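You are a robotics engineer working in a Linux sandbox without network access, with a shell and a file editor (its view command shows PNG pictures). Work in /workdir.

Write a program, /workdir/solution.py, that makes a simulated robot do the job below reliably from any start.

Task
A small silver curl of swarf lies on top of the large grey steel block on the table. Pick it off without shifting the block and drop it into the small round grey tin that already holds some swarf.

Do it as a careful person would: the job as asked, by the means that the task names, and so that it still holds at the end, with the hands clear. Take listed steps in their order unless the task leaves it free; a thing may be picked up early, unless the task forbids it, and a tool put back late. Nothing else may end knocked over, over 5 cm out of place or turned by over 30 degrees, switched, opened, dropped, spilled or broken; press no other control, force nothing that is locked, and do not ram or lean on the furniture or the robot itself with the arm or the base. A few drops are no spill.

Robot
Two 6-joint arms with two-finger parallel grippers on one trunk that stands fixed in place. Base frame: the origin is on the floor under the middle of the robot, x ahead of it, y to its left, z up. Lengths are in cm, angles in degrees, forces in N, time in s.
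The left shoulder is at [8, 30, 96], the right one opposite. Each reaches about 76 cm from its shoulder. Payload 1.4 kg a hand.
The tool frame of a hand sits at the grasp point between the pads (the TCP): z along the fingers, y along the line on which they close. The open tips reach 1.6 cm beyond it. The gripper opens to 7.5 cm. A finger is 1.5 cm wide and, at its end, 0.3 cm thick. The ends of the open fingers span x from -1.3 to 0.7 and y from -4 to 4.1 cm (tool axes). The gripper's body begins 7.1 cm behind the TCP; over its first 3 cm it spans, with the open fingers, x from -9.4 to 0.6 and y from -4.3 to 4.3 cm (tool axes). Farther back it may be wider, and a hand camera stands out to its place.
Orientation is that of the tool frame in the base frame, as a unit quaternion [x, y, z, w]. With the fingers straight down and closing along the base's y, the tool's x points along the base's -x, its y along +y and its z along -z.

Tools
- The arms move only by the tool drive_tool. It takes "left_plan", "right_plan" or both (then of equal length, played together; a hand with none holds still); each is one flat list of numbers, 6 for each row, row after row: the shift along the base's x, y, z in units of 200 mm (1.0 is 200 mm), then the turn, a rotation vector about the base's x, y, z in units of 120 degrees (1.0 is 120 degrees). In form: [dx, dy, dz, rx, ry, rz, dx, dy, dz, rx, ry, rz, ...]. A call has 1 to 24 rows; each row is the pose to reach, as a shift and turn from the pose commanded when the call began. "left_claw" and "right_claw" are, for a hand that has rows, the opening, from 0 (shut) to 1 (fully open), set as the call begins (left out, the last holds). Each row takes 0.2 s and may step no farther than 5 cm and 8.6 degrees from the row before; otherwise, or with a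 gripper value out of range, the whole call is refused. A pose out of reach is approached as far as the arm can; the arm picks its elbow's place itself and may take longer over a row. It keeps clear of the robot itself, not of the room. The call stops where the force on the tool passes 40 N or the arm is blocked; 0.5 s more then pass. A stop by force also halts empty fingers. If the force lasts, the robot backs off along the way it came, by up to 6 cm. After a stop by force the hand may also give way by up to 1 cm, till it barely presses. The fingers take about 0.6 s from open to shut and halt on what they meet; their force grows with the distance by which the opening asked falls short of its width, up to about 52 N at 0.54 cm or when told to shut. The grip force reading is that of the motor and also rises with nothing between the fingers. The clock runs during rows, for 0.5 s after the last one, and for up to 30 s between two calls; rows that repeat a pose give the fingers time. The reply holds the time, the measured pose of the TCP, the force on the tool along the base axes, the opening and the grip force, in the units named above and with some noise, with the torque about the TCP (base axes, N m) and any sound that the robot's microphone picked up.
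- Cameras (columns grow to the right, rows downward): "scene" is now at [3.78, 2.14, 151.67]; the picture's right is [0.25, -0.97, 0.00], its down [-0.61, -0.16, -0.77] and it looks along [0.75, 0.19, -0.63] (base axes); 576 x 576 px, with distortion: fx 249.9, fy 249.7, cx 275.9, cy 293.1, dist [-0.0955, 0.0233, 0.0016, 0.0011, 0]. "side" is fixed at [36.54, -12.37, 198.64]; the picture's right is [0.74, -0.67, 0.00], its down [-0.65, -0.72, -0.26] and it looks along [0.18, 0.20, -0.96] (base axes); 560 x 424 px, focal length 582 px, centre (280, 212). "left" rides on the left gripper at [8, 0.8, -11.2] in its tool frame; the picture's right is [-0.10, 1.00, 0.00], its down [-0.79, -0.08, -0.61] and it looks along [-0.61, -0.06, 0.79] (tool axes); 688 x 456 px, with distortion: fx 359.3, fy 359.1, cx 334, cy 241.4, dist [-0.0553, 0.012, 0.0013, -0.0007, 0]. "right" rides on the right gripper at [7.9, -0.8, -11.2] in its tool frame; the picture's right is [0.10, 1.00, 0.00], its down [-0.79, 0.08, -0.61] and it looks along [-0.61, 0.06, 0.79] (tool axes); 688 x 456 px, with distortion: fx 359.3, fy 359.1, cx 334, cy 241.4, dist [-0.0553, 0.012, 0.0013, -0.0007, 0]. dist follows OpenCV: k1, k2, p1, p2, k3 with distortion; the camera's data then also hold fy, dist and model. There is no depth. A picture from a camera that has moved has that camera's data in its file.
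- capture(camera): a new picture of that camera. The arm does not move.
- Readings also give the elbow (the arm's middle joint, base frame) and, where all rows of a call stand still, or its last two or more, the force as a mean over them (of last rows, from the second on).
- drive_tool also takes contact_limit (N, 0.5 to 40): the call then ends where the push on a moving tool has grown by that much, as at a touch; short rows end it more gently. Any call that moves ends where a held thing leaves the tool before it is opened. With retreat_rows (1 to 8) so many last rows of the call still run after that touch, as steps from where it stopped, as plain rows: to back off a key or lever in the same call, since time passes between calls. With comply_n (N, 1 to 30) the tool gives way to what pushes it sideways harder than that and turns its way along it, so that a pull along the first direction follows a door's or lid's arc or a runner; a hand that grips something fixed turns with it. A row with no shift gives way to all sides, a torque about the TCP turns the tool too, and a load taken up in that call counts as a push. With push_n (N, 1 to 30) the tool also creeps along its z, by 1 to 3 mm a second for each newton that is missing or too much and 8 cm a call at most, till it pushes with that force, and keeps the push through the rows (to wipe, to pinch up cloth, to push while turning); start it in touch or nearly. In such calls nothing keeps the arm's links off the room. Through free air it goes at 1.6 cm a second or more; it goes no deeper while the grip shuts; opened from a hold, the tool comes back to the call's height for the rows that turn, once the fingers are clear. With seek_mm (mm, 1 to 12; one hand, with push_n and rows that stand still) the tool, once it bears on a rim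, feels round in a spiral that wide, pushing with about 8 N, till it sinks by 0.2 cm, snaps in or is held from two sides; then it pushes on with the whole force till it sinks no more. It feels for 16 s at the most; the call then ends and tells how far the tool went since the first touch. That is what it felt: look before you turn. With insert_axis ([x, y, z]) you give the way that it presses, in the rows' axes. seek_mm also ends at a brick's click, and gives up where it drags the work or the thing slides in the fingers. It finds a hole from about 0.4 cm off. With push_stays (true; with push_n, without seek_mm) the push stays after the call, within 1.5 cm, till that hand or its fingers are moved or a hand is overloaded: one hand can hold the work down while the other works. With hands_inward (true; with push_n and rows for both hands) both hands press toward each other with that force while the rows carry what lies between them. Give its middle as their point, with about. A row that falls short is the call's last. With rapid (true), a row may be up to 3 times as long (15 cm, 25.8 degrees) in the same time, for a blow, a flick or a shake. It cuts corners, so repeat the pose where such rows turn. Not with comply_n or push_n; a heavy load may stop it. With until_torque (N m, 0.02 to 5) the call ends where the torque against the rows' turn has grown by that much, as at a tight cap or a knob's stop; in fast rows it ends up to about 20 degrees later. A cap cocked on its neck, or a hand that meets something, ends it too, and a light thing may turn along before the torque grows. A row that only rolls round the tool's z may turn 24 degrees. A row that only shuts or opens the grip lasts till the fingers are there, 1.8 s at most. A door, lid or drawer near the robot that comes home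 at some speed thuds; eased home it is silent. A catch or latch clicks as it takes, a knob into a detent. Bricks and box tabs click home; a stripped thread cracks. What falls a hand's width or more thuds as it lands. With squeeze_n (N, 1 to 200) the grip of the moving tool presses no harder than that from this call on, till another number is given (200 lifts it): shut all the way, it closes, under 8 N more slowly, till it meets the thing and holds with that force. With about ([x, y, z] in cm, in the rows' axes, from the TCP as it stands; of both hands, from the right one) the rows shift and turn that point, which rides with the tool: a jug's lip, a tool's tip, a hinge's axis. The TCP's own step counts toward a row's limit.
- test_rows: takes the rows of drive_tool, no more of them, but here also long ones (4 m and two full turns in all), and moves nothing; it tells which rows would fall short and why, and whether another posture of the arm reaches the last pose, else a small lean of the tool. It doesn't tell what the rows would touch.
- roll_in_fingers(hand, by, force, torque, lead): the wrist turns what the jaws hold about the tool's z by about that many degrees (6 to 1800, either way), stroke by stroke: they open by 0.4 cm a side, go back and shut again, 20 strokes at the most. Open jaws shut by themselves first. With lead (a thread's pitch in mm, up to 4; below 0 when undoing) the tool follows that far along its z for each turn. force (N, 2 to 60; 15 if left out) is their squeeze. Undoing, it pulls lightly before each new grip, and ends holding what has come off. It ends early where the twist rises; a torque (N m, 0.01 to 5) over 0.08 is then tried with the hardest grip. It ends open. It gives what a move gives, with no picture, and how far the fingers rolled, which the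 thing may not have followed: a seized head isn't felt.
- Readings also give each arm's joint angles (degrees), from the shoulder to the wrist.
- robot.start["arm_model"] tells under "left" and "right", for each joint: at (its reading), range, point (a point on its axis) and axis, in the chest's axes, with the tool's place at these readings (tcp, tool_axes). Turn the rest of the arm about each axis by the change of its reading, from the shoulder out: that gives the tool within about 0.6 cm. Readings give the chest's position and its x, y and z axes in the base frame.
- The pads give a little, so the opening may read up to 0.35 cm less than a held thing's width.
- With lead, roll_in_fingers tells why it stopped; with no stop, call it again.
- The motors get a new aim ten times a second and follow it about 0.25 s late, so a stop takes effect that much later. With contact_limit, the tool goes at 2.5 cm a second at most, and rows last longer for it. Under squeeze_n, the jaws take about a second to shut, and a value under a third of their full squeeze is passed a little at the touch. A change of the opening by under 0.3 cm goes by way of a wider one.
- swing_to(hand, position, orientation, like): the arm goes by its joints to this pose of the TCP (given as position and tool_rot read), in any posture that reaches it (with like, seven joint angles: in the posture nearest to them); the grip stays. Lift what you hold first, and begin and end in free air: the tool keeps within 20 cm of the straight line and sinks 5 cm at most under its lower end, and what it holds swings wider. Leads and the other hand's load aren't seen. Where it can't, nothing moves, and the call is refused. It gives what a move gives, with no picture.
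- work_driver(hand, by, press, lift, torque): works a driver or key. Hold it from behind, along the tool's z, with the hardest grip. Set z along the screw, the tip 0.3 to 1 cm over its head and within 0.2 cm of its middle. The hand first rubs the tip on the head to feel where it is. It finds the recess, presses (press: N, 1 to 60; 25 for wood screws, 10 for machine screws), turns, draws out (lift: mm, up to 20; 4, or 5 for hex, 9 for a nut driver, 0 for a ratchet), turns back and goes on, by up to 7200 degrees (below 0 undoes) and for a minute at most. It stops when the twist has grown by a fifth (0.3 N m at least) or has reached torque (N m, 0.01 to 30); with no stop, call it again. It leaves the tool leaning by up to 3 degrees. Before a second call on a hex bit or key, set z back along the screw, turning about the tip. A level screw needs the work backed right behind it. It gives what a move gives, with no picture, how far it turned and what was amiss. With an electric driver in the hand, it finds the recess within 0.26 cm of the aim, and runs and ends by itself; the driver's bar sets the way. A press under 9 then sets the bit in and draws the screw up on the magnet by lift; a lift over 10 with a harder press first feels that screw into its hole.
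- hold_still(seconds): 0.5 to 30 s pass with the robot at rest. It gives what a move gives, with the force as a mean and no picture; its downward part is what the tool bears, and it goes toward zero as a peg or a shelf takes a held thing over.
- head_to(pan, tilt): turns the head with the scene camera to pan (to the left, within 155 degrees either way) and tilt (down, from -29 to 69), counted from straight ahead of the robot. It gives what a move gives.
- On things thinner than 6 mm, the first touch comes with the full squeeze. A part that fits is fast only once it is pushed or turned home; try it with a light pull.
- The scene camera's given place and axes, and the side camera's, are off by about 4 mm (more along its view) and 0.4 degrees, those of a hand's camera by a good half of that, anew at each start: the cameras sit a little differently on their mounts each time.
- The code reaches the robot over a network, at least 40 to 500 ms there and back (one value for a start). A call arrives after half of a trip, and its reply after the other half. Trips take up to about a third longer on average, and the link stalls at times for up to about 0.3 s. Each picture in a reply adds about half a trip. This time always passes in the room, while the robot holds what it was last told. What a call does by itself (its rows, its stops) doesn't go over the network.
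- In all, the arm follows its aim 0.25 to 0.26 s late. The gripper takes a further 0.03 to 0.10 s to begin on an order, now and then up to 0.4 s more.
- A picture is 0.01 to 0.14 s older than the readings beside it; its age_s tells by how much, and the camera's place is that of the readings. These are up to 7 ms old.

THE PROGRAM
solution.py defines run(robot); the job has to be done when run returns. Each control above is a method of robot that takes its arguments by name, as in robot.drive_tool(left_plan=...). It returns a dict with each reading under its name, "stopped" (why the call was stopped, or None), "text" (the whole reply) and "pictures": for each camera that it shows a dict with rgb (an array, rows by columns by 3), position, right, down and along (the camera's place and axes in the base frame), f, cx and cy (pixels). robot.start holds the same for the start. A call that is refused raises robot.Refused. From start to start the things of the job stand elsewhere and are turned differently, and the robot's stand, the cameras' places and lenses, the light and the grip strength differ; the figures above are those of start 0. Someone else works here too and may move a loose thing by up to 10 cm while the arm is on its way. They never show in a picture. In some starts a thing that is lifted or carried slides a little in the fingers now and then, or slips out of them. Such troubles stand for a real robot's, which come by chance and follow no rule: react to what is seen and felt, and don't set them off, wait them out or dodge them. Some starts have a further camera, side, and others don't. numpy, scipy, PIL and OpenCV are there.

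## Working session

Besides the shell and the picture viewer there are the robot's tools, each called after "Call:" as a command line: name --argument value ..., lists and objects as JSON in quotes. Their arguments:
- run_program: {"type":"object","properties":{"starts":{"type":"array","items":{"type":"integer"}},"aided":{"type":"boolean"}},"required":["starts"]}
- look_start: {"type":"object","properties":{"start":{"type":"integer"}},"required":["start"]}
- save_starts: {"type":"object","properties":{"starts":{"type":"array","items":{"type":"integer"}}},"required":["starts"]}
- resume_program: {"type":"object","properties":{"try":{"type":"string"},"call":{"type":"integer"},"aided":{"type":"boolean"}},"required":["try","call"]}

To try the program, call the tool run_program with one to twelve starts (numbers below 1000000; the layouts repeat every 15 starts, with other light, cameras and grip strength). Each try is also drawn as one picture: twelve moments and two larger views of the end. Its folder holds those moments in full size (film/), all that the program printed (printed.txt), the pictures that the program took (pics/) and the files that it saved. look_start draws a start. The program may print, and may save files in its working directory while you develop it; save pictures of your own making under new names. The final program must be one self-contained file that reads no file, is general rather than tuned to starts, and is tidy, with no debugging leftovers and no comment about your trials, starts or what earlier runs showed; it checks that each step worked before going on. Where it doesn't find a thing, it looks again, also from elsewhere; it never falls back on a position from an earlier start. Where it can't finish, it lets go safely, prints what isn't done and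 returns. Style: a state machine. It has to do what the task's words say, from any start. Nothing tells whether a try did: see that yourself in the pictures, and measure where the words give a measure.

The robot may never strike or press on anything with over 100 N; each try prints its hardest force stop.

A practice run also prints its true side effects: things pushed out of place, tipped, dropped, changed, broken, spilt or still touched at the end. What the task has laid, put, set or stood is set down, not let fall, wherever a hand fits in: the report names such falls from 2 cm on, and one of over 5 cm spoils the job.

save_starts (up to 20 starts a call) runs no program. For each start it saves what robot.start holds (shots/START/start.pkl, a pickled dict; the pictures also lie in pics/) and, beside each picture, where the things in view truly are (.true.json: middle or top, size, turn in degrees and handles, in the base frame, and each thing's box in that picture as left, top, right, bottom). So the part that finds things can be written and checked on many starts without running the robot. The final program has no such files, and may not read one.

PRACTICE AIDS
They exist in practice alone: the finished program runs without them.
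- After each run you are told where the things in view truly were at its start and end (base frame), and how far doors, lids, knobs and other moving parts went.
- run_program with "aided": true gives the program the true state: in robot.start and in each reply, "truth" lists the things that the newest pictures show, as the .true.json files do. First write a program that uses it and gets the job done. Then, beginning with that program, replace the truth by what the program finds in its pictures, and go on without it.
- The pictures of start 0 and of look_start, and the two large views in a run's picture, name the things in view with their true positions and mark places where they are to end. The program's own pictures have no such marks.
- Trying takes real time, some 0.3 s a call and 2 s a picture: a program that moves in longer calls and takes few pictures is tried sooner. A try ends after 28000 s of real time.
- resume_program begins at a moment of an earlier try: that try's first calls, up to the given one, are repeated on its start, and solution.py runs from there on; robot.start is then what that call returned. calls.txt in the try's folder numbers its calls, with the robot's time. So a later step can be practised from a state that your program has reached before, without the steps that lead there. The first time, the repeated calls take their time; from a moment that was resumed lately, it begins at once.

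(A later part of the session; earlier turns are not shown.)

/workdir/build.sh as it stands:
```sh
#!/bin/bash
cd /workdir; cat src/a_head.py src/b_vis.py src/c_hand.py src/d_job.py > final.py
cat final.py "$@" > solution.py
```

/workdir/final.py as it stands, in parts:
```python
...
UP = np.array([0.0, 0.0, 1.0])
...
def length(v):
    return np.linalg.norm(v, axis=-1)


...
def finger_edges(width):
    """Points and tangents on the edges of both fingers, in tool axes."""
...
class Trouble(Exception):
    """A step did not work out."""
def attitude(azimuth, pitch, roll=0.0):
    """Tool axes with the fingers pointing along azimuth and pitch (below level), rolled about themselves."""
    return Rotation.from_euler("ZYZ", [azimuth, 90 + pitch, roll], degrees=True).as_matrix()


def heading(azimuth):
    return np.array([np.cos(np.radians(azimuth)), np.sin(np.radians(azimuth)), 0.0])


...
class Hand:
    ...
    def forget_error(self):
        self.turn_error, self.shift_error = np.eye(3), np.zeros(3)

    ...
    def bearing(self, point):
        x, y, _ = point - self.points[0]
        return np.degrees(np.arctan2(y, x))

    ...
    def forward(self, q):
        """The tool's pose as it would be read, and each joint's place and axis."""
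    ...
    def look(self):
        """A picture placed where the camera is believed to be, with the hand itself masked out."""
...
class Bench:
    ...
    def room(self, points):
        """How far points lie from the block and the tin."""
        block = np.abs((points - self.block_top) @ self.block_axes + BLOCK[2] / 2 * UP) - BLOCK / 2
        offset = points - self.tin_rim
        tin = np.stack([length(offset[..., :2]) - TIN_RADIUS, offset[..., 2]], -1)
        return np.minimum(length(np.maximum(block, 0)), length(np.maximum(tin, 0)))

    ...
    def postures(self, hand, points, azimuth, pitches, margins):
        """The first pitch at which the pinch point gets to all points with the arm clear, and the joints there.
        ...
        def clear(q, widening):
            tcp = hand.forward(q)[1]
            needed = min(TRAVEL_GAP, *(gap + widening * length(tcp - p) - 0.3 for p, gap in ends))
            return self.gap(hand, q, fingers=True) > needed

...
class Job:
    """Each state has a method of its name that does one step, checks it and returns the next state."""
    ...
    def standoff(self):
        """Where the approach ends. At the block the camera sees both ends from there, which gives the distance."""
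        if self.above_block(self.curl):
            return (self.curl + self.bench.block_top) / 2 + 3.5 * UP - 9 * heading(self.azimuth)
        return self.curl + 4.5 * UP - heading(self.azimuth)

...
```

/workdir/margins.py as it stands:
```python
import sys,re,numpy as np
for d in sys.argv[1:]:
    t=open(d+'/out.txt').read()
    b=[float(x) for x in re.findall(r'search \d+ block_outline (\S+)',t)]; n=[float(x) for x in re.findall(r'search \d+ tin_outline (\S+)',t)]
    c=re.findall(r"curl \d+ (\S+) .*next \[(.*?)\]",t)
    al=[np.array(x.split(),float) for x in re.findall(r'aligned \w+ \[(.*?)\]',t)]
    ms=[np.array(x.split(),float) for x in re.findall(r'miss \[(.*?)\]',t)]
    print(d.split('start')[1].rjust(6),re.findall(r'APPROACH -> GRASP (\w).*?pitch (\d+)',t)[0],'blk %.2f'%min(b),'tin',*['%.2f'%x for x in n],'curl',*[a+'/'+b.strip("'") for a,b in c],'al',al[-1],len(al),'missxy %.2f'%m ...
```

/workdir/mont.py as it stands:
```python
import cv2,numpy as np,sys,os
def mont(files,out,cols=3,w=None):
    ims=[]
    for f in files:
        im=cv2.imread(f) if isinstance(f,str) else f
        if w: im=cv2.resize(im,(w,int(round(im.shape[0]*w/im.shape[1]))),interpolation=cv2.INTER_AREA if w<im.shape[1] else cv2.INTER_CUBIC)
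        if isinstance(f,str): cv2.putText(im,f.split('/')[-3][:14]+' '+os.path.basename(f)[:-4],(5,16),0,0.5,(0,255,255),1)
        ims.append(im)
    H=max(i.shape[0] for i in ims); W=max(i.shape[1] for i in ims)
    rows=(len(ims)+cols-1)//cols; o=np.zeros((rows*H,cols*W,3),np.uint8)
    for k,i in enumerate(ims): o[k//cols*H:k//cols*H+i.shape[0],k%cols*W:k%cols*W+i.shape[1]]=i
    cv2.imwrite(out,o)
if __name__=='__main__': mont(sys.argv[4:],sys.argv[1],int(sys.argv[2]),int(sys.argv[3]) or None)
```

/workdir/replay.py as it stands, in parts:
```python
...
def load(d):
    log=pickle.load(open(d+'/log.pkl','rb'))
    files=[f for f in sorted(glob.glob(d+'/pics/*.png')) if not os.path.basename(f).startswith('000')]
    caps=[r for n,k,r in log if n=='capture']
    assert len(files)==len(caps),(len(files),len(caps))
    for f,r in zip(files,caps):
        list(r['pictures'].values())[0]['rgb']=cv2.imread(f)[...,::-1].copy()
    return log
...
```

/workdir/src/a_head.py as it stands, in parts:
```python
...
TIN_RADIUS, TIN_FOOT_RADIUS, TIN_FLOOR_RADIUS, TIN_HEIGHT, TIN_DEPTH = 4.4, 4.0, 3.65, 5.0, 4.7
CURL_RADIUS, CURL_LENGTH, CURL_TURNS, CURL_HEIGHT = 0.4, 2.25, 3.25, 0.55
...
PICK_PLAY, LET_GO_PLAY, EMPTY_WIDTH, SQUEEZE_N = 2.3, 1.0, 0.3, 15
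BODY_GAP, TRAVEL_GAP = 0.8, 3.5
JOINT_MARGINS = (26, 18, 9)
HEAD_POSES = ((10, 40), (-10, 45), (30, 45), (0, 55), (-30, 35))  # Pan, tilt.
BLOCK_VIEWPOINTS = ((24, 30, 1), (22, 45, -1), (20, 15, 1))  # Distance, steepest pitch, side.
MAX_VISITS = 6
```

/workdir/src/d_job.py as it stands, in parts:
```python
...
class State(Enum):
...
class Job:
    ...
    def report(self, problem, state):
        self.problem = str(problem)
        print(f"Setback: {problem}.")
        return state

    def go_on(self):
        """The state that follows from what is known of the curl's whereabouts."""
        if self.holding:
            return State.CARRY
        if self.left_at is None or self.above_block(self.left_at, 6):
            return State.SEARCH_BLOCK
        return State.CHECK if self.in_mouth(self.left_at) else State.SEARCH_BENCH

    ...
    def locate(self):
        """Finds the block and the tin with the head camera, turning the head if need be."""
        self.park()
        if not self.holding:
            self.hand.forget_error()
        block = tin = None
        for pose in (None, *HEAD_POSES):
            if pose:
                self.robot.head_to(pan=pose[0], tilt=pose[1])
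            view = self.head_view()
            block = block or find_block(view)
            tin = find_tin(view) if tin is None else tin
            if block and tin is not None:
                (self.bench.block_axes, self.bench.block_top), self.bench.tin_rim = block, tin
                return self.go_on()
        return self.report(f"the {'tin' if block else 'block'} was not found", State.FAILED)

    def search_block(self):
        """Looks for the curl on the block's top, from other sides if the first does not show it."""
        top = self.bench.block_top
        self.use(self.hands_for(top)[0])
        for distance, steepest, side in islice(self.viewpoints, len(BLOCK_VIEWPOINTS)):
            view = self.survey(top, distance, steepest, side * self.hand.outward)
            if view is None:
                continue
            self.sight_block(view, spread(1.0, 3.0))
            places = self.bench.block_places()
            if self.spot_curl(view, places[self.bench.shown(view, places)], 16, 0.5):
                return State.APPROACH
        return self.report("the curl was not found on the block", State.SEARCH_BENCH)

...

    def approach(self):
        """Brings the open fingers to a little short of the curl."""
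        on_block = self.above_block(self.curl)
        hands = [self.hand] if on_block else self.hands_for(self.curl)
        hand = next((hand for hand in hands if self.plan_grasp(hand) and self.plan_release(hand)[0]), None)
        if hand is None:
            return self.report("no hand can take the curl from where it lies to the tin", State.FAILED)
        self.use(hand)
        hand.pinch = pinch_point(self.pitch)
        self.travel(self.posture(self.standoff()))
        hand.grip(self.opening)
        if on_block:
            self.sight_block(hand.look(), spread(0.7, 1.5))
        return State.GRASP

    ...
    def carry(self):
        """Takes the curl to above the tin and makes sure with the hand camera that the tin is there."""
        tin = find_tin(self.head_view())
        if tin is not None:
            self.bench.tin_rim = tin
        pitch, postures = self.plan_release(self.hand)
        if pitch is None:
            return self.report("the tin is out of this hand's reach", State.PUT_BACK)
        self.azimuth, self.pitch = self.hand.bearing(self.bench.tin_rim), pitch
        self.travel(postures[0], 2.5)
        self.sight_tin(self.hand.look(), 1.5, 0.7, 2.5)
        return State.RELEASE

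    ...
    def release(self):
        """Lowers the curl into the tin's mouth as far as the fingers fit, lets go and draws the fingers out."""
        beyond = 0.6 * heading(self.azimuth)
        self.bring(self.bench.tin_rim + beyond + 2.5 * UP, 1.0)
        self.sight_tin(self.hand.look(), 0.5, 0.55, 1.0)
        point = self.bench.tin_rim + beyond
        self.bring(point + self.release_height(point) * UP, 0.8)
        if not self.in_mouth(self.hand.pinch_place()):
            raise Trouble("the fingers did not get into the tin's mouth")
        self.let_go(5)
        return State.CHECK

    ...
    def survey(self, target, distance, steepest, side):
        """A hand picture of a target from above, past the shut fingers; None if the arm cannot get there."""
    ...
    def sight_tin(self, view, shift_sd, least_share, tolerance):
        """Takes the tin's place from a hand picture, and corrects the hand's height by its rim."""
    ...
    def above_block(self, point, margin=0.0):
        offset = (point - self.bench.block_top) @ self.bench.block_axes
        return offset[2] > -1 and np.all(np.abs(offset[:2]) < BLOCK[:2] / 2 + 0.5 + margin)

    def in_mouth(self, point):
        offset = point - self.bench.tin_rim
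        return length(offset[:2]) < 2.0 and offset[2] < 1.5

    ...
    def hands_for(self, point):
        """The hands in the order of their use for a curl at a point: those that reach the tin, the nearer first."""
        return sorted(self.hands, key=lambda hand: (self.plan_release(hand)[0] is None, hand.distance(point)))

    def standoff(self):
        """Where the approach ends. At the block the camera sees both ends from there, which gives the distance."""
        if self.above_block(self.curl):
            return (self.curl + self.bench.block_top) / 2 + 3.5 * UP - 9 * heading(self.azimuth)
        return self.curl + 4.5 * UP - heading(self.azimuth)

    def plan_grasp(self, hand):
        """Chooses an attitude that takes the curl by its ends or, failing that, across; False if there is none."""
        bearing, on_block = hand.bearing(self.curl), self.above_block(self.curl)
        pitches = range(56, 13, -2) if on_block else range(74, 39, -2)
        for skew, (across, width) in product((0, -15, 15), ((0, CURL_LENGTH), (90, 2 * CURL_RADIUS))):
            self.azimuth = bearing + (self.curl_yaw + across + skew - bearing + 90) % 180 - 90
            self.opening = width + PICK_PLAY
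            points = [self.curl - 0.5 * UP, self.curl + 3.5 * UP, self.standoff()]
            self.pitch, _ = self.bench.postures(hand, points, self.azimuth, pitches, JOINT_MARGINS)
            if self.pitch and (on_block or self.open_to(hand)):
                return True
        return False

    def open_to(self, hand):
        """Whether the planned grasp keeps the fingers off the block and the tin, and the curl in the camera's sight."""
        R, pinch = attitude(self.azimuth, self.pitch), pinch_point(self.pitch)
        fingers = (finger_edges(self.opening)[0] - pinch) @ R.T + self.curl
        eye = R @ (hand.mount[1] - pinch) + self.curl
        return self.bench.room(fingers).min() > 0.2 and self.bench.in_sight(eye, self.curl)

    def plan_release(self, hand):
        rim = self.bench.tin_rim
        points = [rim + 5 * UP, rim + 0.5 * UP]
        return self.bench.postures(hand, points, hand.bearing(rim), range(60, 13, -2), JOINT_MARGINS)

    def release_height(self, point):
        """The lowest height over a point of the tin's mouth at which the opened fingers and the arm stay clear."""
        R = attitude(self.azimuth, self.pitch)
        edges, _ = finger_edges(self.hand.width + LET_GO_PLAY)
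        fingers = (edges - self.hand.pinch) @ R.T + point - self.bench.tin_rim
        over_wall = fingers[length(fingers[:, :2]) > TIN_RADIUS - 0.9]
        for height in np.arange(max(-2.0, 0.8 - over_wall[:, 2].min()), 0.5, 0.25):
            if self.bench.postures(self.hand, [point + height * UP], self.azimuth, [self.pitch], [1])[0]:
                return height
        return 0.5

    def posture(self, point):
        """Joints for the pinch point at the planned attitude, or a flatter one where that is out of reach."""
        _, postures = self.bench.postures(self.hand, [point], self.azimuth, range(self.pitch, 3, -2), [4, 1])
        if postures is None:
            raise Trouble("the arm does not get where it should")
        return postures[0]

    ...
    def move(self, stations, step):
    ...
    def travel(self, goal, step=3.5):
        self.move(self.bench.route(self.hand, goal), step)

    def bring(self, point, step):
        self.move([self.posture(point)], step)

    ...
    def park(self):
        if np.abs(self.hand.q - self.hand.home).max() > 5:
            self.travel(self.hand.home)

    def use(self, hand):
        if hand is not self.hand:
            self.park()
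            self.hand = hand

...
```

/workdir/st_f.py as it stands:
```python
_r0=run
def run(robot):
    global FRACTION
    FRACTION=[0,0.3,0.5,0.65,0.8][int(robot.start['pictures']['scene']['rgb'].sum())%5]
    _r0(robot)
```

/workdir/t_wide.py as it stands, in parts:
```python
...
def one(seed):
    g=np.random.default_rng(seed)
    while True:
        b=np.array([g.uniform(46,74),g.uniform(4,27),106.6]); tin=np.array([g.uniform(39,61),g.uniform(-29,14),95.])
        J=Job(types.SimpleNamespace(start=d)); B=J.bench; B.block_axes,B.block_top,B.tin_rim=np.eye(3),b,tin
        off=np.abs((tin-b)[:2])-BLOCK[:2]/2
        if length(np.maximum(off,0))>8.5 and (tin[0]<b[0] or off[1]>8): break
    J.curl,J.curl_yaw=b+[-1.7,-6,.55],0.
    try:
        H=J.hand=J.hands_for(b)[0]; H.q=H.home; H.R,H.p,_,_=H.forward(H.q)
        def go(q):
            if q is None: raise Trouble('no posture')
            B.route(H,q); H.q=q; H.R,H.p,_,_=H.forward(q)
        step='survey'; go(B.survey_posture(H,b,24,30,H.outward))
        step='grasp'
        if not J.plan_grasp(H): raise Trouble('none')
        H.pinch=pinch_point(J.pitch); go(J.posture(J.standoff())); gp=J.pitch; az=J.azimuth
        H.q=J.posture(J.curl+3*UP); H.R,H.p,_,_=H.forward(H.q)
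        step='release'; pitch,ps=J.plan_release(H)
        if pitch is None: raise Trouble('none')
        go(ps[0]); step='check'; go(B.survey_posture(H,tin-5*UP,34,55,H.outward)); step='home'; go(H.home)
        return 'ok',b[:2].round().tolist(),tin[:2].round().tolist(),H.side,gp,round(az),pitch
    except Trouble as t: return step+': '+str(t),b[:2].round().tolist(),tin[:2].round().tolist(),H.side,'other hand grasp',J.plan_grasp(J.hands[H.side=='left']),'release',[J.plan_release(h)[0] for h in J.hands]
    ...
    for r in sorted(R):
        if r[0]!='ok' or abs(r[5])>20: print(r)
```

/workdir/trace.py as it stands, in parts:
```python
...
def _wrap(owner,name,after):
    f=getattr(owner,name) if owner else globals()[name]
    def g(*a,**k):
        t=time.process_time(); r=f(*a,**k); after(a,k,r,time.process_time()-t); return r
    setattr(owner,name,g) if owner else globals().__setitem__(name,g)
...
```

```bash
cd /workdir && cat > t_reach.py <<'EOF'
exec(open('final.py').read())
import pickle,types
d=pickle.load(open('shots/0/start.pkl','rb'))
J=Job(types.SimpleNamespace(start=d)); B=J.bench; H=J.hands[0]; print(H.low,H.high,H.points[0])
B.block_axes=np.eye(3)
def limit(f):
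    lo,hi=45,80
    if not f(lo) and not f(58): return 0
    lo=58 if f(58) else lo
    for _ in range(7):
        m=(lo+hi)/2; lo,hi=(m,hi) if f(m) else (lo,m)
    return round(lo,1)
for pitch in (20,14,10,6,2):
    def f(D,az,margin):
        c=np.r_[(H.points[0]+D*heading(-25))[:2],107.15]; B.block_top=c-[-1.7,-6,.55]; B.tin_rim=np.array([40,-40,95.]); J.curl=c; J.azimuth=az
        return B.postures(H,[c-.5*UP,c+3.5*UP,J.standoff()],az,[pitch],[margin])[0]
    print('grasp pitch',pitch,[(az,m,limit(lambda D:f(D,az,m))) for az in (0,-15,-25) for m in (9,4)])
for pitch in (40,32,28,24,20,14,8):
    def f(D,h,margin):
        B.block_top=np.array([60,40,106.6]); B.tin_rim=r=np.r_[(H.points[0]+D*heading(-45))[:2],95]
        return B.postures(H,[r+max(5,h+2)*UP,r+h*UP],-45,[pitch],[margin])[0]
    print('release pitch',pitch,[(h,m,limit(lambda D:f(D,h,m))) for h in (.5,2,3.5,5) for m in (9,)])
EOF
python3 t_reach.py
```

```text
[-148.  -88.   16.  -88.    2. -118.] [173. 118. 175.  88. 178. 118.] [ 6.   30.   91.92]
grasp pitch 20 [(0, 9, 65.2), (0, 4, 65.4), (-15, 9, 67.1), (-15, 4, 67.3), (-25, 9, 67.5), (-25, 4, 67.6)]
grasp pitch 14 [(0, 9, 68.0), (0, 4, 68.1), (-15, 9, 69.9), (-15, 4, 70.0), (-25, 9, 70.2), (-25, 4, 70.4)]
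grasp pitch 10 [(0, 9, 69.5), (0, 4, 69.7), (-15, 9, 71.4), (-15, 4, 71.6), (-25, 9, 71.8), (-25, 4, 71.9)]
grasp pitch 6 [(0, 9, 70.9), (0, 4, 71.1), (-15, 9, 72.8), (-15, 4, 73.0), (-25, 9, 73.1), (-25, 4, 73.3)]
grasp pitch 2 [(0, 9, 72.1), (0, 4, 72.3), (-15, 9, 74.0), (-15, 4, 74.2), (-25, 9, 74.3), (-25, 4, 74.5)]
release pitch 40 [(0.5, 9, 63.8), (2, 9, 63.8), (3.5, 9, 63.7), (5, 9, 62.8)]
release pitch 32 [(0.5, 9, 67.6), (2, 9, 67.6), (3.5, 9, 67.5), (5, 9, 66.8)]
release pitch 28 [(0.5, 9, 69.5), (2, 9, 69.5), (3.5, 9, 69.2), (5, 9, 68.5)]
release pitch 24 [(0.5, 9, 0), (2, 9, 71.1), (3.5, 9, 70.9), (5, 9, 70.4)]
release pitch 20 [(0.5, 9, 0), (2, 9, 72.6), (3.5, 9, 72.4), (5, 9, 71.9)]
release pitch 14 [(0.5, 9, 0), (2, 9, 0), (3.5, 9, 74.5), (5, 9, 74.0)]
release pitch 8 [(0.5, 9, 0), (2, 9, 0), (3.5, 9, 0), (5, 9, 75.7)]
```

```bash
cd /workdir && rm -rf src_v4 && cp -r src src_v4 && python3 - <<'EOF'
p='src/d_job.py'; t=open(p).read()
def rep(a,b):
    global t
    assert t.count(a)==1,(t.count(a),a); t=t.replace(a,b)
def between(a,b,new):
    global t
    i=t.index(a); j=t.index(b,i); t=t[:i]+new+t[j:]
rep('''        self.park()
        if not self.holding:
            self.hand.forget_error()
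        block = tin = None
''','''        self.park()
        block = tin = None
''')
rep('''block, tin
                return self.go_on()
''','''block, tin
                if not self.holding:
                    self.hand.forget_error()
                    self.use(self.hands_for(self.bench.block_top)[0])
                return self.go_on()
''')
rep('''        top = self.bench.block_top
        self.use(self.hands_for(top)[0])
        for distance, steepest, side in islice(self.viewpoints, len(BLOCK_VIEWPOINTS)):
            view = self.survey(top, distance, steepest, side * self.hand.outward)
''','''        for distance, steepest, side in islice(self.viewpoints, len(BLOCK_VIEWPOINTS)):
            view = self.survey(self.bench.block_top, distance, steepest, side * self.hand.outward)
''')
between('    def approach(self):','        hand.pinch = pinch_point','''    def approach(self):
        """Brings the open fingers to a little short of the curl. At the block, a fresh hand looks for itself first."""
        on_block = self.above_block(self.curl)
        hands = sorted(self.hands, key=lambda hand: hand is not self.hand) if on_block else self.hands_for(self.curl)
        hand = next((hand for hand in hands if self.plan_grasp(hand) and self.plan_release(hand)[0]), None)
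        if hand is None:
            return self.report("no hand can take the curl from where it lies to the tin", State.FAILED)
        self.use(hand)
        if on_block and hand is not hands[0]:
            return State.SEARCH_BLOCK
''')
between('        beyond = 0.6 * heading','        if not self.in_mouth','''        beyond = 0.6 * heading(self.azimuth)
        self.bring(self.bench.tin_rim + beyond + 2.5 * UP, 1.0)
        self.sight_tin(self.hand.look(), 0.5, 0.55, 1.0)
        self.move([self.release_posture(self.bench.tin_rim + beyond)], 0.8)
''')
rep('''raise Trouble("the fingers did not get into the tin's mouth")''','''raise Trouble("the fingers did not get to the tin's mouth")''')
rep('offset[2] < 1.5','offset[2] < 3.0'); t=t.replace('in_mouth','at_mouth')
between('''        """The hands in the order''','    def standoff','''        """The hands in the order of how far they have to stretch to take a curl from a point to the tin."""
        return sorted(self.hands, key=lambda hand: max(hand.distance(point), hand.distance(self.bench.tin_rim)))

''')
between('        pitches = range(56','            self.azimuth = bearing','''        grips = (0, CURL_LENGTH), (90, 2 * CURL_RADIUS)
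        for pitches, skew, (across, width) in product(BLOCK_PITCHES if on_block else BENCH_PITCHES, SKEWS, grips):
''')
between('    def plan_release','    def posture(','''    def plan_release(self, hand):
        """A pitch for the tin and the joints above it. A far tin takes a flat hand, which cannot come down as low."""
        rim = self.bench.tin_rim
        for lowest in (0.5, 2.0):
            points = [rim + 5 * UP, rim + lowest * UP]
            pitch, postures = self.bench.postures(hand, points, hand.bearing(rim), TIN_PITCHES, JOINT_MARGINS)
            if pitch:
                return pitch, postures[0]
        return None, None

    def release_posture(self, point):
        """Joints for the lowest place over a point of the tin's mouth where opened fingers and arm stay clear."""
        edges = finger_edges(self.hand.width + LET_GO_PLAY)[0] - self.hand.pinch
        for height, pitch in product(np.arange(-2.0, 2.6, 0.25), range(self.pitch, self.pitch - 7, -2)):
            fingers = edges @ attitude(self.azimuth, pitch).T + point + height * UP - self.bench.tin_rim
            if np.all((length(fingers[:, :2]) < TIN_RADIUS - 0.9) | (fingers[:, 2] > 0.8)):
                _, postures = self.bench.postures(self.hand, [point + height * UP], self.azimuth, [pitch], [1])
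                if postures:
                    return postures[0]
        raise Trouble("the hand does not get down to the tin")

''')
rep('pitch, postures = self.plan_release(self.hand)','pitch, above_tin = self.plan_release(self.hand)')
rep('self.travel(postures[0], 2.5)','self.travel(above_tin, 2.5)')
rep('range(self.pitch, 3, -2)','range(self.pitch, 1, -2)')
open(p,'w').write(t)
p='src/a_head.py'; t=open(p).read()
rep('JOINT_MARGINS = (26, 18, 9)\n','''JOINT_MARGINS = (26, 18, 9)
SKEWS = (0, -15, 15)
BLOCK_PITCHES = (range(56, 13, -2), range(12, 5, -2))  # The usual ones, then flatter ones that reach farther.
BENCH_PITCHES = (range(74, 39, -2),)
TIN_PITCHES = range(60, 19, -2)
''')
open(p,'w').write(t)
EOF
cat > st_b.py <<'EOF'

BLOCK_PITCHES=(range(6,5,-2),); TIN_PITCHES=range(22,19,-2)
_wrap(Job,'release_posture',lambda a,k,r,t:print('   release at',(lambda R,p,*_:p+a[0].hand.shift_error+a[0].hand.turn_error@R@a[0].hand.pinch-a[0].bench.tin_rim)(*a[0].hand.forward(r)),'cpu %.1f'%t))
EOF
./build.sh trace.py st_b.py; awk 'length>120' final.py; python3 -c "exec(open('final.py').read())"
```

```text
(no output)
```

Call:
run_program --starts '[67,70,73,71]'

```text
start 67: the program ran to its end; ended at 95 s after 43 calls; force stops 0; side effects: none; picture: runs/024_start67/film.png
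truly, at the start (base frame, cm): swarf curl middle [67.8, 4.0, 107.1], turned -90.0 degrees; swarf tin middle [54.4, -3.3, 92.5], turned 66.0 degrees; swarf curl middle [53.8, -3.0, 90.9], turned 69.0 degrees; swarf curl middle [52.7, -2.2, 90.9], turned 75.0 degrees; swarf curl middle [56.2, -4.1, 90.9], turned 57.0 degrees; swarf curl middle [55.1, -3.3, 90.9], turned 63.0 degrees; large grey steel block middle [69.5, 10.0, 98.3], turned -90.0 degrees; red T-handle vice wrench middle [79.4, -15.1, 91.2], turned -85.0 degrees
truly, at the end (base frame, cm): swarf curl middle [52.5, -2.2, 92.0], turned -162.0 degrees; swarf tin middle [54.4, -3.3, 92.5], turned 66.0 degrees
Done: the curl is in the tin.

start 70: the program ran to its end; ended at 101 s after 43 calls; force stops 0; side effects: none; picture: runs/024_start70/film.png
truly, at the start (base frame, cm): swarf curl middle [64.6, 9.0, 107.1], turned -90.0 degrees; swarf tin middle [54.5, -14.3, 92.5], turned -153.0 degrees; swarf curl middle [55.2, -16.3, 90.9], turned -144.0 degrees; swarf curl middle [53.9, -13.9, 90.9], turned -156.0 degrees; swarf curl middle [54.8, -14.9, 90.9], turned -150.0 degrees; swarf curl middle [53.6, -12.5, 90.9], turned -162.0 degrees; paint brush middle [68.0, -41.0, 90.8], turned -82.0 degrees; large grey steel block middle [66.3, 15.0, 98.3], turned -90.0 degrees
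truly, at the end (base frame, cm): swarf curl middle [51.8, -14.9, 90.9], turned 115.0 degrees; swarf tin middle [54.5, -14.3, 92.5], turned -153.0 degrees; paint brush middle [68.0, -41.0, 90.8], turned -82.0 degrees; swarf curl middle [55.2, -16.3, 90.9], turned -144.0 degrees; swarf curl middle [54.8, -14.9, 90.9], turned -150.0 degrees; swarf curl middle [54.4, -13.9, 90.9], turned -155.0 degrees; swarf curl middle [53.8, -12.4, 90.9], turned -163.0 degrees
truly, parts that move: front vice jaw slides from -12 (shut) to 22 (open) mm: 0.4 at the start, 0.4 to 0.4 on the way, 0.4 at the end; red plate lock lever turns from 0 (shut) to 60 (open) degrees: 0 at the start, 0 to 0 on the way, 0 at the end; brass vice spindle turns from -3960 (shut) to 2160 (open) degrees: -65 at the start, -65 to -65 on the way, -65 at the end
Done: the curl is in the tin.

start 73: the program ran to its end; ended at 89 s after 44 calls; force stops 0; side effects: none; picture: runs/024_start73/film.png
truly, at the start (base frame, cm): swarf curl middle [67.8, 9.0, 107.1], turned -90.0 degrees; swarf tin middle [45.6, -5.5, 92.5], turned -116.0 degrees; swarf curl middle [47.3, -6.7, 90.9], turned -107.0 degrees; swarf curl middle [46.2, -5.8, 90.9], turned -113.0 degrees; paint brush middle [68.0, -41.0, 90.8], turned -82.0 degrees; large grey steel block middle [69.5, 15.0, 98.3], turned -90.0 degrees
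truly, at the end (base frame, cm): swarf curl middle [43.9, -4.2, 92.0], turned 116.0 degrees; swarf tin middle [45.6, -5.5, 92.5], turned -116.0 degrees; paint brush middle [68.0, -41.0, 90.8], turned -82.0 degrees; swarf curl middle [47.3, -6.7, 90.9], turned -107.0 degrees; swarf curl middle [44.9, -5.5, 90.9], turned -119.0 degrees; swarf curl middle [46.2, -5.8, 90.9], turned -113.0 degrees; swarf curl middle [43.8, -4.7, 90.9], turned -125.0 degrees; blue shop rag middle [72.2, 51.8, 90.1], its own corners [[60.6, 62.7, 90.1], [61.2, 40.9, 90.1], [83.2, 41.4, 90.1], [82.6, 63.2, 90.1]], 100% lying open
truly, parts that move: front vice jaw slides from -12 (shut) to 22 (open) mm: 0.4 at the start, 0.4 to 0.4 on the way, 0.4 at the end; red plate lock lever turns from 0 (shut) to 60 (open) degrees: 0 at the start, 0 to 0 on the way, 0 at the end; brass vice spindle turns from -3960 (shut) to 2160 (open) degrees: -65 at the start, -65 to -65 on the way, -65 at the end; back vice jaw slides from -12 (shut) to 22 (open) mm: 0.4 at the start, 0.4 to 0.4 on the way, 0.4 at the end
Done: the curl is in the tin.

start 71: the program ran to its end; ended at 88 s after 43 calls; force stops 0; side effects: none; picture: runs/024_start71/film.png
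truly, at the start (base frame, cm): swarf curl middle [62.6, 14.0, 107.1], turned -90.0 degrees; swarf tin middle [54.4, -13.7, 92.5], turned 124.0 degrees; large grey steel block middle [64.3, 20.0, 98.3], turned -90.0 degrees; paint brush middle [63.0, -36.0, 90.8], turned -82.0 degrees
truly, at the end (base frame, cm): swarf curl middle [52.5, -11.9, 90.9], turned -131.0 degrees; swarf tin middle [54.4, -13.7, 92.5], turned 124.0 degrees; paint brush middle [63.0, -36.0, 90.8], turned -82.0 degrees; swarf curl middle [54.0, -14.3, 90.9], turned 127.0 degrees; swarf curl middle [55.5, -13.7, 90.9], turned 115.0 degrees; blue shop rag middle [67.2, 56.8, 90.1], its own corners [[55.6, 67.7, 90.1], [56.2, 45.9, 90.1], [78.2, 46.4, 90.1], [77.6, 68.2, 90.1]], 100% lying open; large grey steel block middle [64.3, 20.0, 98.3], turned -90.0 degrees; swarf curl middle [56.1, -12.6, 90.9], turned 115.0 degrees
truly, parts that move: front vice jaw slides from -12 (shut) to 22 (open) mm: 0.4 at the start, 0.4 to 0.4 on the way, 0.4 at the end; red plate lock lever turns from 0 (shut) to 60 (open) degrees: 0 at the start, 0 to 0 on the way, 0 at the end; brass vice spindle turns from -3960 (shut) to 2160 (open) degrees: -65 at the start, -65 to -65 on the way, -65 at the end; back vice jaw slides from -12 (shut) to 22 (open) mm: 0.4 at the start, 0.4 to 0.4 on the way, 0.4 at the end
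Done: the curl is in the tin.
```

```bash
cd /workdir && python3 margins.py runs/024* && for s in 67 70 73 71; do grep -E "tin_outline|release at|== .* (CARRY|RELEASE)" runs/024_start$s/out.txt | sed -E 's/curl \[.*\] [-0-9.]+ az/az/' | cut -c1-150; done; python3 - <<'EOF'
import glob,re
from mont import mont
F=[]
for s in (67,70):
    h=sorted(p for p in glob.glob(f'runs/024_start{s}/pics/*_left.png') if '/000_' not in p); F+=[h[-4],h[-3],h[-2]]
mont(F,'view/flat.png',3,480)
EOF
```

```text
    67 ('l', '6') blk 0.94 tin 0.91 0.87 0.90 curl 0.76/0.33 0.40/0.36 al [0.03 0.16 0.03] 3 missxy 0.16 w 2.35 2.35 cal TT
    70 ('l', '6') blk 0.90 tin 0.99 0.66 0.94 curl 0.77/0.37 0.38/0.35 al [0.08 0.09 0.03] 3 missxy 0.08 w 2.34 2.34 cal TT
    71 ('l', '6') blk 0.89 tin 0.97 0.77 0.95 curl 0.74/0.38 0.36/0.34 al [ 0.01  0.16 -0.03] 3 missxy 0.15 w 2.37 2.37 cal TT
    73 ('l', '6') blk 0.95 tin 0.95 0.97 0.92 curl 0.78/0.36 0.32/0.30 al [0.03 0.1  0.07] 3 missxy 0.09 w 2.35 2.35 cal TT
== 25 GRASP -> CARRY left az 3 pitch 6 tin [54.88 -3.47 95.  ] w 2.35 cpu 2.1
   search 29 tin_outline 0.91 [-0.1   0.05 -0.04] [-0.32 -0.8  -0.  ]
== 29 CARRY -> RELEASE left az -34 pitch 22 tin [54.78 -3.42 95.  ] w 2.35 cpu 1.0
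   search 32 tin_outline 0.87 [ 0.21  0.17 -0.02] [-0.6  -1.26  0.01]
   release at [ 0.5  -0.34  1.5 ] cpu 0.0
== 37 RELEASE -> CHECK left az -34 pitch 22 tin [54.99 -3.24 95.  ] w 3.35 cpu 0.5
   search 41 tin_outline 0.90 [0.23 0.02 0.1 ] [ 0.34 -1.62  0.01]
== 25 GRASP -> CARRY left az 3 pitch 6 tin [ 55.06 -13.89  95.  ] w 2.34 cpu 1.9
   search 29 tin_outline 0.99 [-0.79  0.42  0.36] [-0.02  0.26 -0.  ]
== 29 CARRY -> RELEASE left az -42 pitch 22 tin [ 54.25 -13.46  95.  ] w 2.34 cpu 0.8
   search 32 tin_outline 0.66 [-0.03 -0.02  0.1 ] [-1.79 -1.69 -0.  ]
   release at [ 0.45 -0.4   1.5 ] cpu 0.0
== 37 RELEASE -> CHECK left az -42 pitch 22 tin [ 54.22 -13.48  95.  ] w 3.36 cpu 0.5
   search 41 tin_outline 0.94 [0.22 0.56 0.21] [0.07 0.35 0.08]
== 26 GRASP -> CARRY left az 0.0 pitch 6 tin [46.74 -5.29 95.  ] w 2.35 cpu 1.6
   search 30 tin_outline 0.95 [-0.04 -0.18  0.25] [-2.01  0.69 -0.  ]
== 30 CARRY -> RELEASE left az -41 pitch 22 tin [46.69 -5.46 95.  ] w 2.35 cpu 0.9
   search 33 tin_outline 0.97 [-0.07 -0.08 -0.16] [-1.59  1.28 -0.  ]
   release at [ 0.45 -0.39  1.5 ] cpu 0.0
== 38 RELEASE -> CHECK left az -41 pitch 22 tin [46.62 -5.54 95.  ] w 3.36 cpu 0.5
   search 42 tin_outline 0.92 [ 0.35 -0.96 -0.64] [-1.93  1.35 -0.12]
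== 25 GRASP -> CARRY left az 3 pitch 6 tin [ 55.12 -13.44  95.  ] w 2.37 cpu 2.1
   search 29 tin_outline 0.97 [-1.16  0.57  0.4 ] [ 0.16  0.18 -0.01]
== 29 CARRY -> RELEASE left az -41 pitch 22 tin [ 53.96 -12.87  95.  ] w 2.37 cpu 0.7
   search 32 tin_outline 0.77 [ 0.03 -0.03  0.1 ] [-0.91 -0.65  0.  ]
   release at [ 0.45 -0.4   1.5 ] cpu 0.0
== 37 RELEASE -> CHECK left az -41 pitch 22 tin [ 53.99 -12.9   95.  ] w 3.36 cpu 0.4
   search 41 tin_outline 0.95 [ 0.39  1.02 -0.12] [0.5  0.24 0.15]
```

View /workdir/view/flat.png

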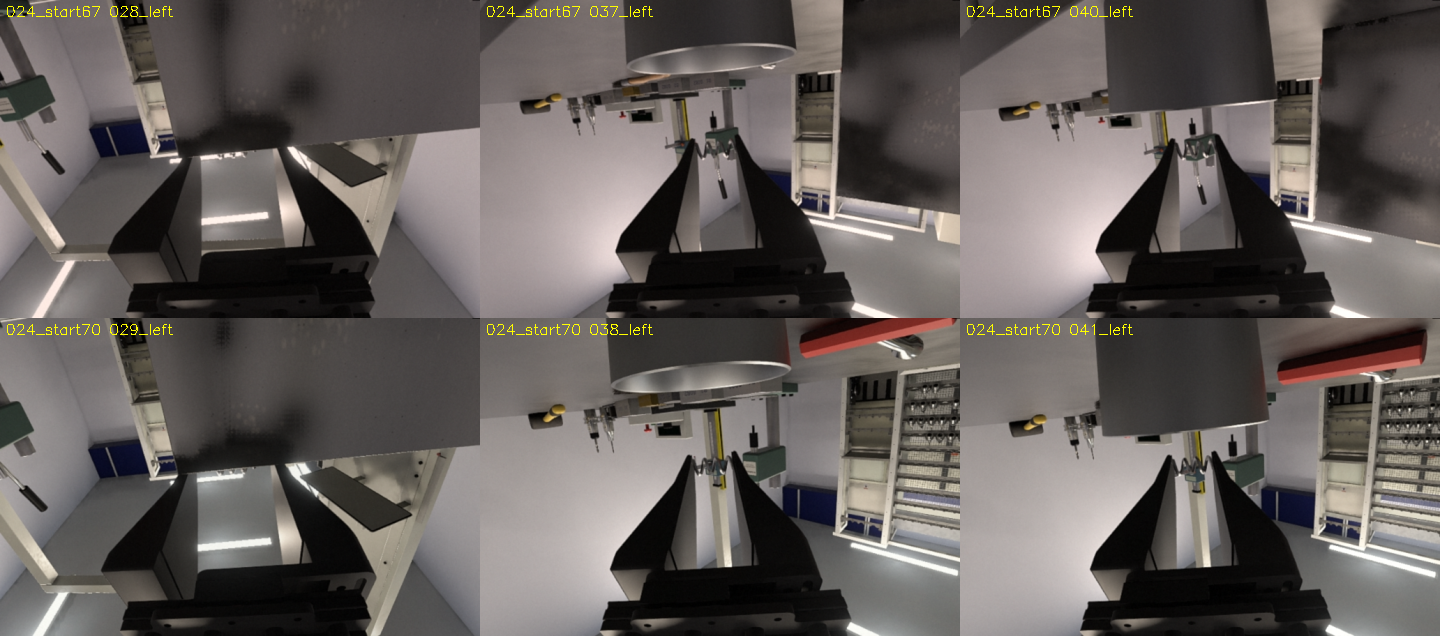

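```bash
cd /workdir && cat > st_c.py <<'EOF'

_wrap(Job,'release_posture',lambda a,k,r,t:print('   release at',(lambda R,p,*_:p+a[0].hand.shift_error+a[0].hand.turn_error@R@a[0].hand.pinch-a[0].bench.tin_rim)(*a[0].hand.forward(r)),'cpu %.1f'%t))
_pg=Job.plan_grasp
def _pg2(self,hand):
    global SKEWS
    x,y=self.bench.block_top[:2]
    if x>65: SKEWS=(-15,); return _pg(self,hand)
    if x>57.5: return hand.side=='left' and _pg(self,hand)
    self.curl_yaw+=90; ok=_pg(self,hand); self.curl_yaw-=90
    if ok: self.opening=2*CURL_RADIUS+PICK_PLAY if self.opening>4 else CURL_LENGTH+PICK_PLAY
    return ok
Job.plan_grasp=_pg2
EOF
./build.sh trace.py st_c.py
```

```text
(no output)
```

Call:
run_program --starts '[82,69,79]'

```text
start 82: the program ran to its end; ended at 95 s after 43 calls; force stops 0; side effects: none; picture: runs/025_start82/film.png
truly, at the start (base frame, cm): swarf tin middle [54.4, -3.3, 92.5], turned 66.0 degrees; large grey steel block middle [69.5, 10.0, 98.3], turned -90.0 degrees; red T-handle vice wrench middle [79.4, -15.1, 91.2], turned -85.0 degrees
truly, at the end (base frame, cm): swarf curl middle [53.8, -2.7, 92.0], turned -83.0 degrees; swarf tin middle [54.4, -3.3, 92.5], turned 66.0 degrees
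Done: the curl is in the tin.

start 69: the program ran to its end; ended at 91 s after 43 calls; force stops 0; side effects: none; picture: runs/025_start69/film.png
truly, at the start (base frame, cm): swarf curl middle [53.3, 3.5, 107.1], turned -90.0 degrees; swarf tin middle [44.1, -25.0, 92.5], turned -50.0 degrees; swarf curl middle [42.6, -26.3, 90.9], turned -59.0 degrees; swarf curl middle [43.8, -25.6, 90.9], turned -53.0 degrees; large grey steel block middle [55.0, 9.5, 98.3], turned -90.0 degrees; paint brush middle [63.0, -36.0, 90.8], turned -82.0 degrees
truly, at the end (base frame, cm): swarf curl middle [44.5, -25.0, 92.0], turned -175.0 degrees; swarf tin middle [44.1, -25.0, 92.5], turned -50.0 degrees; swarf curl middle [42.6, -26.3, 90.9], turned -59.0 degrees; swarf curl middle [43.8, -25.6, 90.9], turned -53.0 degrees; swarf curl middle [45.9, -23.9, 90.9], turned -41.0 degrees; paint brush middle [63.0, -36.0, 90.8], turned -82.0 degrees; blue shop rag middle [67.2, 56.8, 90.1], its own corners [[55.6, 67.7, 90.1], [56.2, 45.9, 90.1], [78.2, 46.4, 90.1], [77.6, 68.2, 90.1]], 100% lying open; large grey steel block middle [55.0, 9.5, 98.3], turned -90.0 degrees
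truly, parts that move: red plate lock lever turns from 0 (shut) to 60 (open) degrees: 0 at the start, 0 to 0 on the way, 0 at the end
Done: the curl is in the tin.

start 79: the program ran to its end; ended at 130 s after 54 calls; force stops 0; side effects: none; picture: runs/025_start79/film.png
truly, at the start (base frame, cm): swarf curl middle [58.3, 3.7, 107.1], turned -90.0 degrees; swarf tin middle [52.6, -21.4, 92.5], turned -133.0 degrees; swarf curl middle [51.9, -21.2, 90.9], turned -136.0 degrees; swarf curl middle [53.1, -21.9, 90.9], turned -130.0 degrees; swarf curl middle [53.9, -23.0, 90.9], turned -124.0 degrees; large grey steel block middle [60.0, 9.7, 98.3], turned -90.0 degrees; red T-handle vice wrench middle [69.9, -15.4, 91.2], turned -85.0 degrees; paint brush middle [68.0, -41.0, 90.8], turned -82.0 degrees
truly, at the end (base frame, cm): swarf curl middle [52.8, -21.5, 92.0], turned -138.0 degrees; swarf tin middle [52.6, -21.4, 92.5], turned -133.0 degrees; swarf curl middle [51.9, -21.2, 90.9], turned -136.0 degrees; swarf curl middle [53.9, -23.0, 90.9], turned -124.0 degrees; swarf curl middle [53.1, -21.9, 90.9], turned -130.0 degrees; paint brush middle [68.0, -41.0, 90.8], turned -82.0 degrees
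truly, parts that move: front vice jaw slides from -12 (shut) to 22 (open) mm: 0.4 at the start, 0.4 to 0.4 on the way, 0.4 at the end; red plate lock lever turns from 0 (shut) to 60 (open) degrees: 0 at the start, 0 to 0 on the way, 0 at the end
Done: the curl is in the tin.
```

```bash
cd /workdir && python3 margins.py runs/025* && for s in 82 69 79; do grep -E "release at|== .* (APPROACH ->|CARRY ->)" runs/025_start$s/out.txt | sed -E 's/curl \[.*\] [-0-9.]+ az/az/' | cut -c1-120; done
python3 - <<'EOF'
t=open('t_wide.py').read()
t=t.replace("        H=J.hand=J.hands_for(b)[0];","        step='hand'; Hs=J.hands_for(b); H=J.hand=next((h for h in Hs if J.plan_grasp(h) and J.plan_release(h)[0]),Hs[0]);").replace("go(ps[0])","go(ps)").replace("or abs(r[5])>20","")
open('t_wide.py','w').write(t)
EOF
time python3 t_wide.py
```

```text
    69 ('r', '14') blk 0.93 tin 0.89 0.80 0.84 curl 0.64/0.36 0.30/0.30 al [ 0.12 -0.03  0.03] 3 missxy 0.40 w 0.92 0.92 cal TT
    79 ('l', '28') blk 0.93 tin 0.94 0.96 0.95 curl 0.68/0.32 0.49/0.38 0.74/0.34 0.36/0.34 al [ 0.09 -0.   -0.  ] 3 missxy 0.24 w 2.35 2.35 cal TT
    82 ('l', '14') blk 0.92 tin 0.94 0.87 0.87 curl 0.78/0.35 0.40/0.34 al [-0.03 -0.04  0.02] 3 missxy 0.19 w 2.44 2.44 cal TT
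== 13 APPROACH -> GRASP left az -12 pitch 14 tin [55.45 -3.06 95.  ] w 4.55 cpu 1.1
== 29 CARRY -> RELEASE left az -34 pitch 46 tin [56.08 -2.69 95.  ] w 2.44 cpu 1.0
   release at [ 0.5  -0.33 -1.25] cpu 0.0
== 13 APPROACH -> GRASP right az 90 pitch 14 tin [ 43.93 -24.62  95.  ] w 3.09 cpu 1.0
== 29 CARRY -> RELEASE right az 8 pitch 60 tin [ 44.52 -25.56  95.  ] w 0.92 cpu 0.8
   release at [ 0.59  0.08 -2.  ] cpu 0.0
== 11 APPROACH -> SEARCH_BLOCK left az 3 pitch 24 tin [ 52.55 -21.55  95.  ] w 7.51 cpu 0.7
== 23 APPROACH -> GRASP left az 0.0 pitch 28 tin [ 52.55 -21.55  95.  ] w 4.55 cpu 1.2
== 39 CARRY -> RELEASE left az -48 pitch 26 tin [ 53.72 -22.07  95.  ] w 2.35 cpu 1.0
   release at [ 0.4  -0.44  0.25] cpu 0.0
Counter({'ok': 152, 'release: none': 8})
('release: none', [62.0, 22.0], [55.0, -28.0], 'left', 'other hand grasp', False, 'release', [None, 60])
('release: none', [66.0, 20.0], [60.0, -26.0], 'left', 'other hand grasp', False, 'release', [None, 56])
('release: none', [68.0, 18.0], [55.0, -25.0], 'left', 'other hand grasp', False, 'release', [None, 60])
('release: none', [69.0, 25.0], [57.0, -22.0], 'left', 'other hand grasp', False, 'release', [None, 58])
('release: none', [70.0, 24.0], [56.0, -28.0], 'left', 'other hand grasp', False, 'release', [None, 60])
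('release: none', [72.0, 16.0], [60.0, -26.0], 'left', 'other hand grasp', False, 'release', [None, 54])
('release: none', [73.0, 9.0], [57.0, -23.0], 'left', 'other hand grasp', False, 'release', [None, 58])
('release: none', [73.0, 21.0], [57.0, -23.0], 'left', 'other hand grasp', False, 'release', [None, 58])
real	3m35.999s
user	6m52.509s
sys	0m1.668s
```

```bash
cd /workdir && cat > t_bench.py <<'EOF'
exec(open('final.py').read())
import pickle,types,sys
from multiprocessing import Pool
d=pickle.load(open('shots/0/start.pkl','rb'))
L=[((66.2,15),(56.4,-4.9)),((56.1,20),(50.5,-8)),((69.2,15),(49.5,-15.5)),((60,9.7),(52.6,-21.4)),((49.5,10),(42.1,-11.5)),((65,22.1),(46.3,9.5)),((53.7,15),(43.5,-18.6)),((64.3,20),(54.4,-13.7))]
def one(seed):
    global SKEWS
    g=np.random.default_rng(seed); J=Job(types.SimpleNamespace(start=d)); B=J.bench
    b,tin=L[seed%8]; B.block_axes,B.block_top,B.tin_rim=np.eye(3),np.r_[b,106.6],np.r_[tin,95]
    if seed==1: J.curl,J.curl_yaw=np.array([52.2,-1.7,90.55]),-30
    elif seed==6: J.curl,J.curl_yaw=np.array([56.8,0.6,90.55]),15
    else:
        while True:
            f=g.uniform(0,1); c=np.r_[(1-f)*(np.array(b)+[-1.7,-6])+f*np.array(tin)+g.normal(size=2)*6,90.55]
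            if B.room(c)>.6: break
        J.curl,J.curl_yaw=c,g.uniform(-90,90)
    for SKEWS in ((0,-15,15),(-30,30,45)):
        for h in J.hands_for(J.curl):
            if J.plan_grasp(h) and J.plan_release(h)[0]: return SKEWS[0],seed,round(B.room(J.curl),1)
    return None,seed,round(B.room(J.curl),1),J.curl[:2].round().tolist(),b,tin
if __name__=='__main__':
    with Pool(2) as p: R=p.map(one,range(64),1)
    print(Counter(r[0] for r in R)); print([r[1:] for r in R if r[0]==-30]); [print(r[1:]) for r in R if r[0] is None]
EOF
time python3 t_bench.py
```

```text
Counter({0: 33, None: 21, -30: 10})
[(1, np.float64(2.1)), (6, np.float64(5.5)), (12, np.float64(8.0)), (23, np.float64(4.6)), (31, np.float64(2.4)), (36, np.float64(1.9)), (37, np.float64(2.0)), (40, np.float64(2.7)), (46, np.float64(3.8)), (56, np.float64(2.4))]
(10, np.float64(0.7), [46.0, -19.0], (69.2, 15), (49.5, -15.5))
(11, np.float64(2.5), [66.0, 8.0], (60, 9.7), (52.6, -21.4))
(15, np.float64(2.8), [62.0, -14.0], (64.3, 20), (54.4, -13.7))
(16, np.float64(5.3), [73.0, 2.0], (66.2, 15), (56.4, -4.9))
(19, np.float64(5.2), [62.0, -4.0], (60, 9.7), (52.6, -21.4))
(20, np.float64(0.7), [53.0, 8.0], (49.5, 10), (42.1, -11.5))
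(24, np.float64(3.4), [64.0, -3.0], (66.2, 15), (56.4, -4.9))
(25, np.float64(3.8), [54.0, 7.0], (56.1, 20), (50.5, -8))
(29, np.float64(2.6), [59.0, 13.0], (65, 22.1), (46.3, 9.5))
(35, np.float64(4.7), [62.0, -20.0], (60, 9.7), (52.6, -21.4))
(44, np.float64(2.1), [47.0, -8.0], (49.5, 10), (42.1, -11.5))
(45, np.float64(0.7), [50.0, 13.0], (65, 22.1), (46.3, 9.5))
(47, np.float64(0.6), [57.0, -18.0], (64.3, 20), (54.4, -13.7))
(48, np.float64(1.3), [69.0, 5.0], (66.2, 15), (56.4, -4.9))
(49, np.float64(4.1), [61.0, 7.0], (56.1, 20), (50.5, -8))
(52, np.float64(2.3), [46.0, -6.0], (49.5, 10), (42.1, -11.5))
(54, np.float64(1.5), [49.0, 10.0], (53.7, 15), (43.5, -18.6))
(57, np.float64(2.8), [54.0, 8.0], (56.1, 20), (50.5, -8))
(59, np.float64(1.4), [65.0, 0.0], (60, 9.7), (52.6, -21.4))
(61, np.float64(4.0), [59.0, 10.0], (65, 22.1), (46.3, 9.5))
(63, np.float64(13.3), [72.0, -11.0], (64.3, 20), (54.4, -13.7))
real	3m15.414s
user	6m11.959s
sys	0m0.600s
```

```bash
cd /workdir && python3 - <<'EOF'
p='src/d_job.py'; t=open(p).read()
def rep(a,b):
    global t
    assert t.count(a)==1,(t.count(a),a); t=t.replace(a,b)
def between(a,b,new):
    global t
    i=t.index(a); j=t.index(b,i); t=t[:i]+new+t[j:]
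between('    def plan_grasp','    def open_to','''    def plan_grasp(self, hand):
        """Chooses an attitude that takes the curl by its ends, else across or askew; False if there is none."""
        bearing, on_block = hand.bearing(self.curl), self.above_block(self.curl)
        for grip_turns, pitches in product(GRIP_TURNS, BLOCK_PITCHES if on_block else BENCH_PITCHES):
            for grip_turn in grip_turns:
                self.azimuth = bearing + (self.curl_yaw + grip_turn - bearing + 90) % 180 - 90
                self.opening = np.abs(heading(grip_turn)) @ [CURL_LENGTH, 2 * CURL_RADIUS, 0] + PICK_PLAY
                points = [self.curl - 0.5 * UP, self.curl + 3.5 * UP, self.standoff()]
                self.pitch, _ = self.bench.postures(hand, points, self.azimuth, pitches, JOINT_MARGINS)
                if self.pitch and (on_block or self.open_to(hand)):
                    return True
        return False

''')
open(p,'w').write(t)
p='src/a_head.py'; t=open(p).read()
rep('SKEWS = (0, -15, 15)\n','GRIP_TURNS = ((0, 90, -15, 75, 15, -75), (60, -60, -45, 45, -30, 30))  # From the curl\'s axis: sure ones, then others.\n')
open(p,'w').write(t)
EOF
./build.sh trace.py st_slip.py st_f.py; awk 'length>120' final.py
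```

```text
(no output)
```

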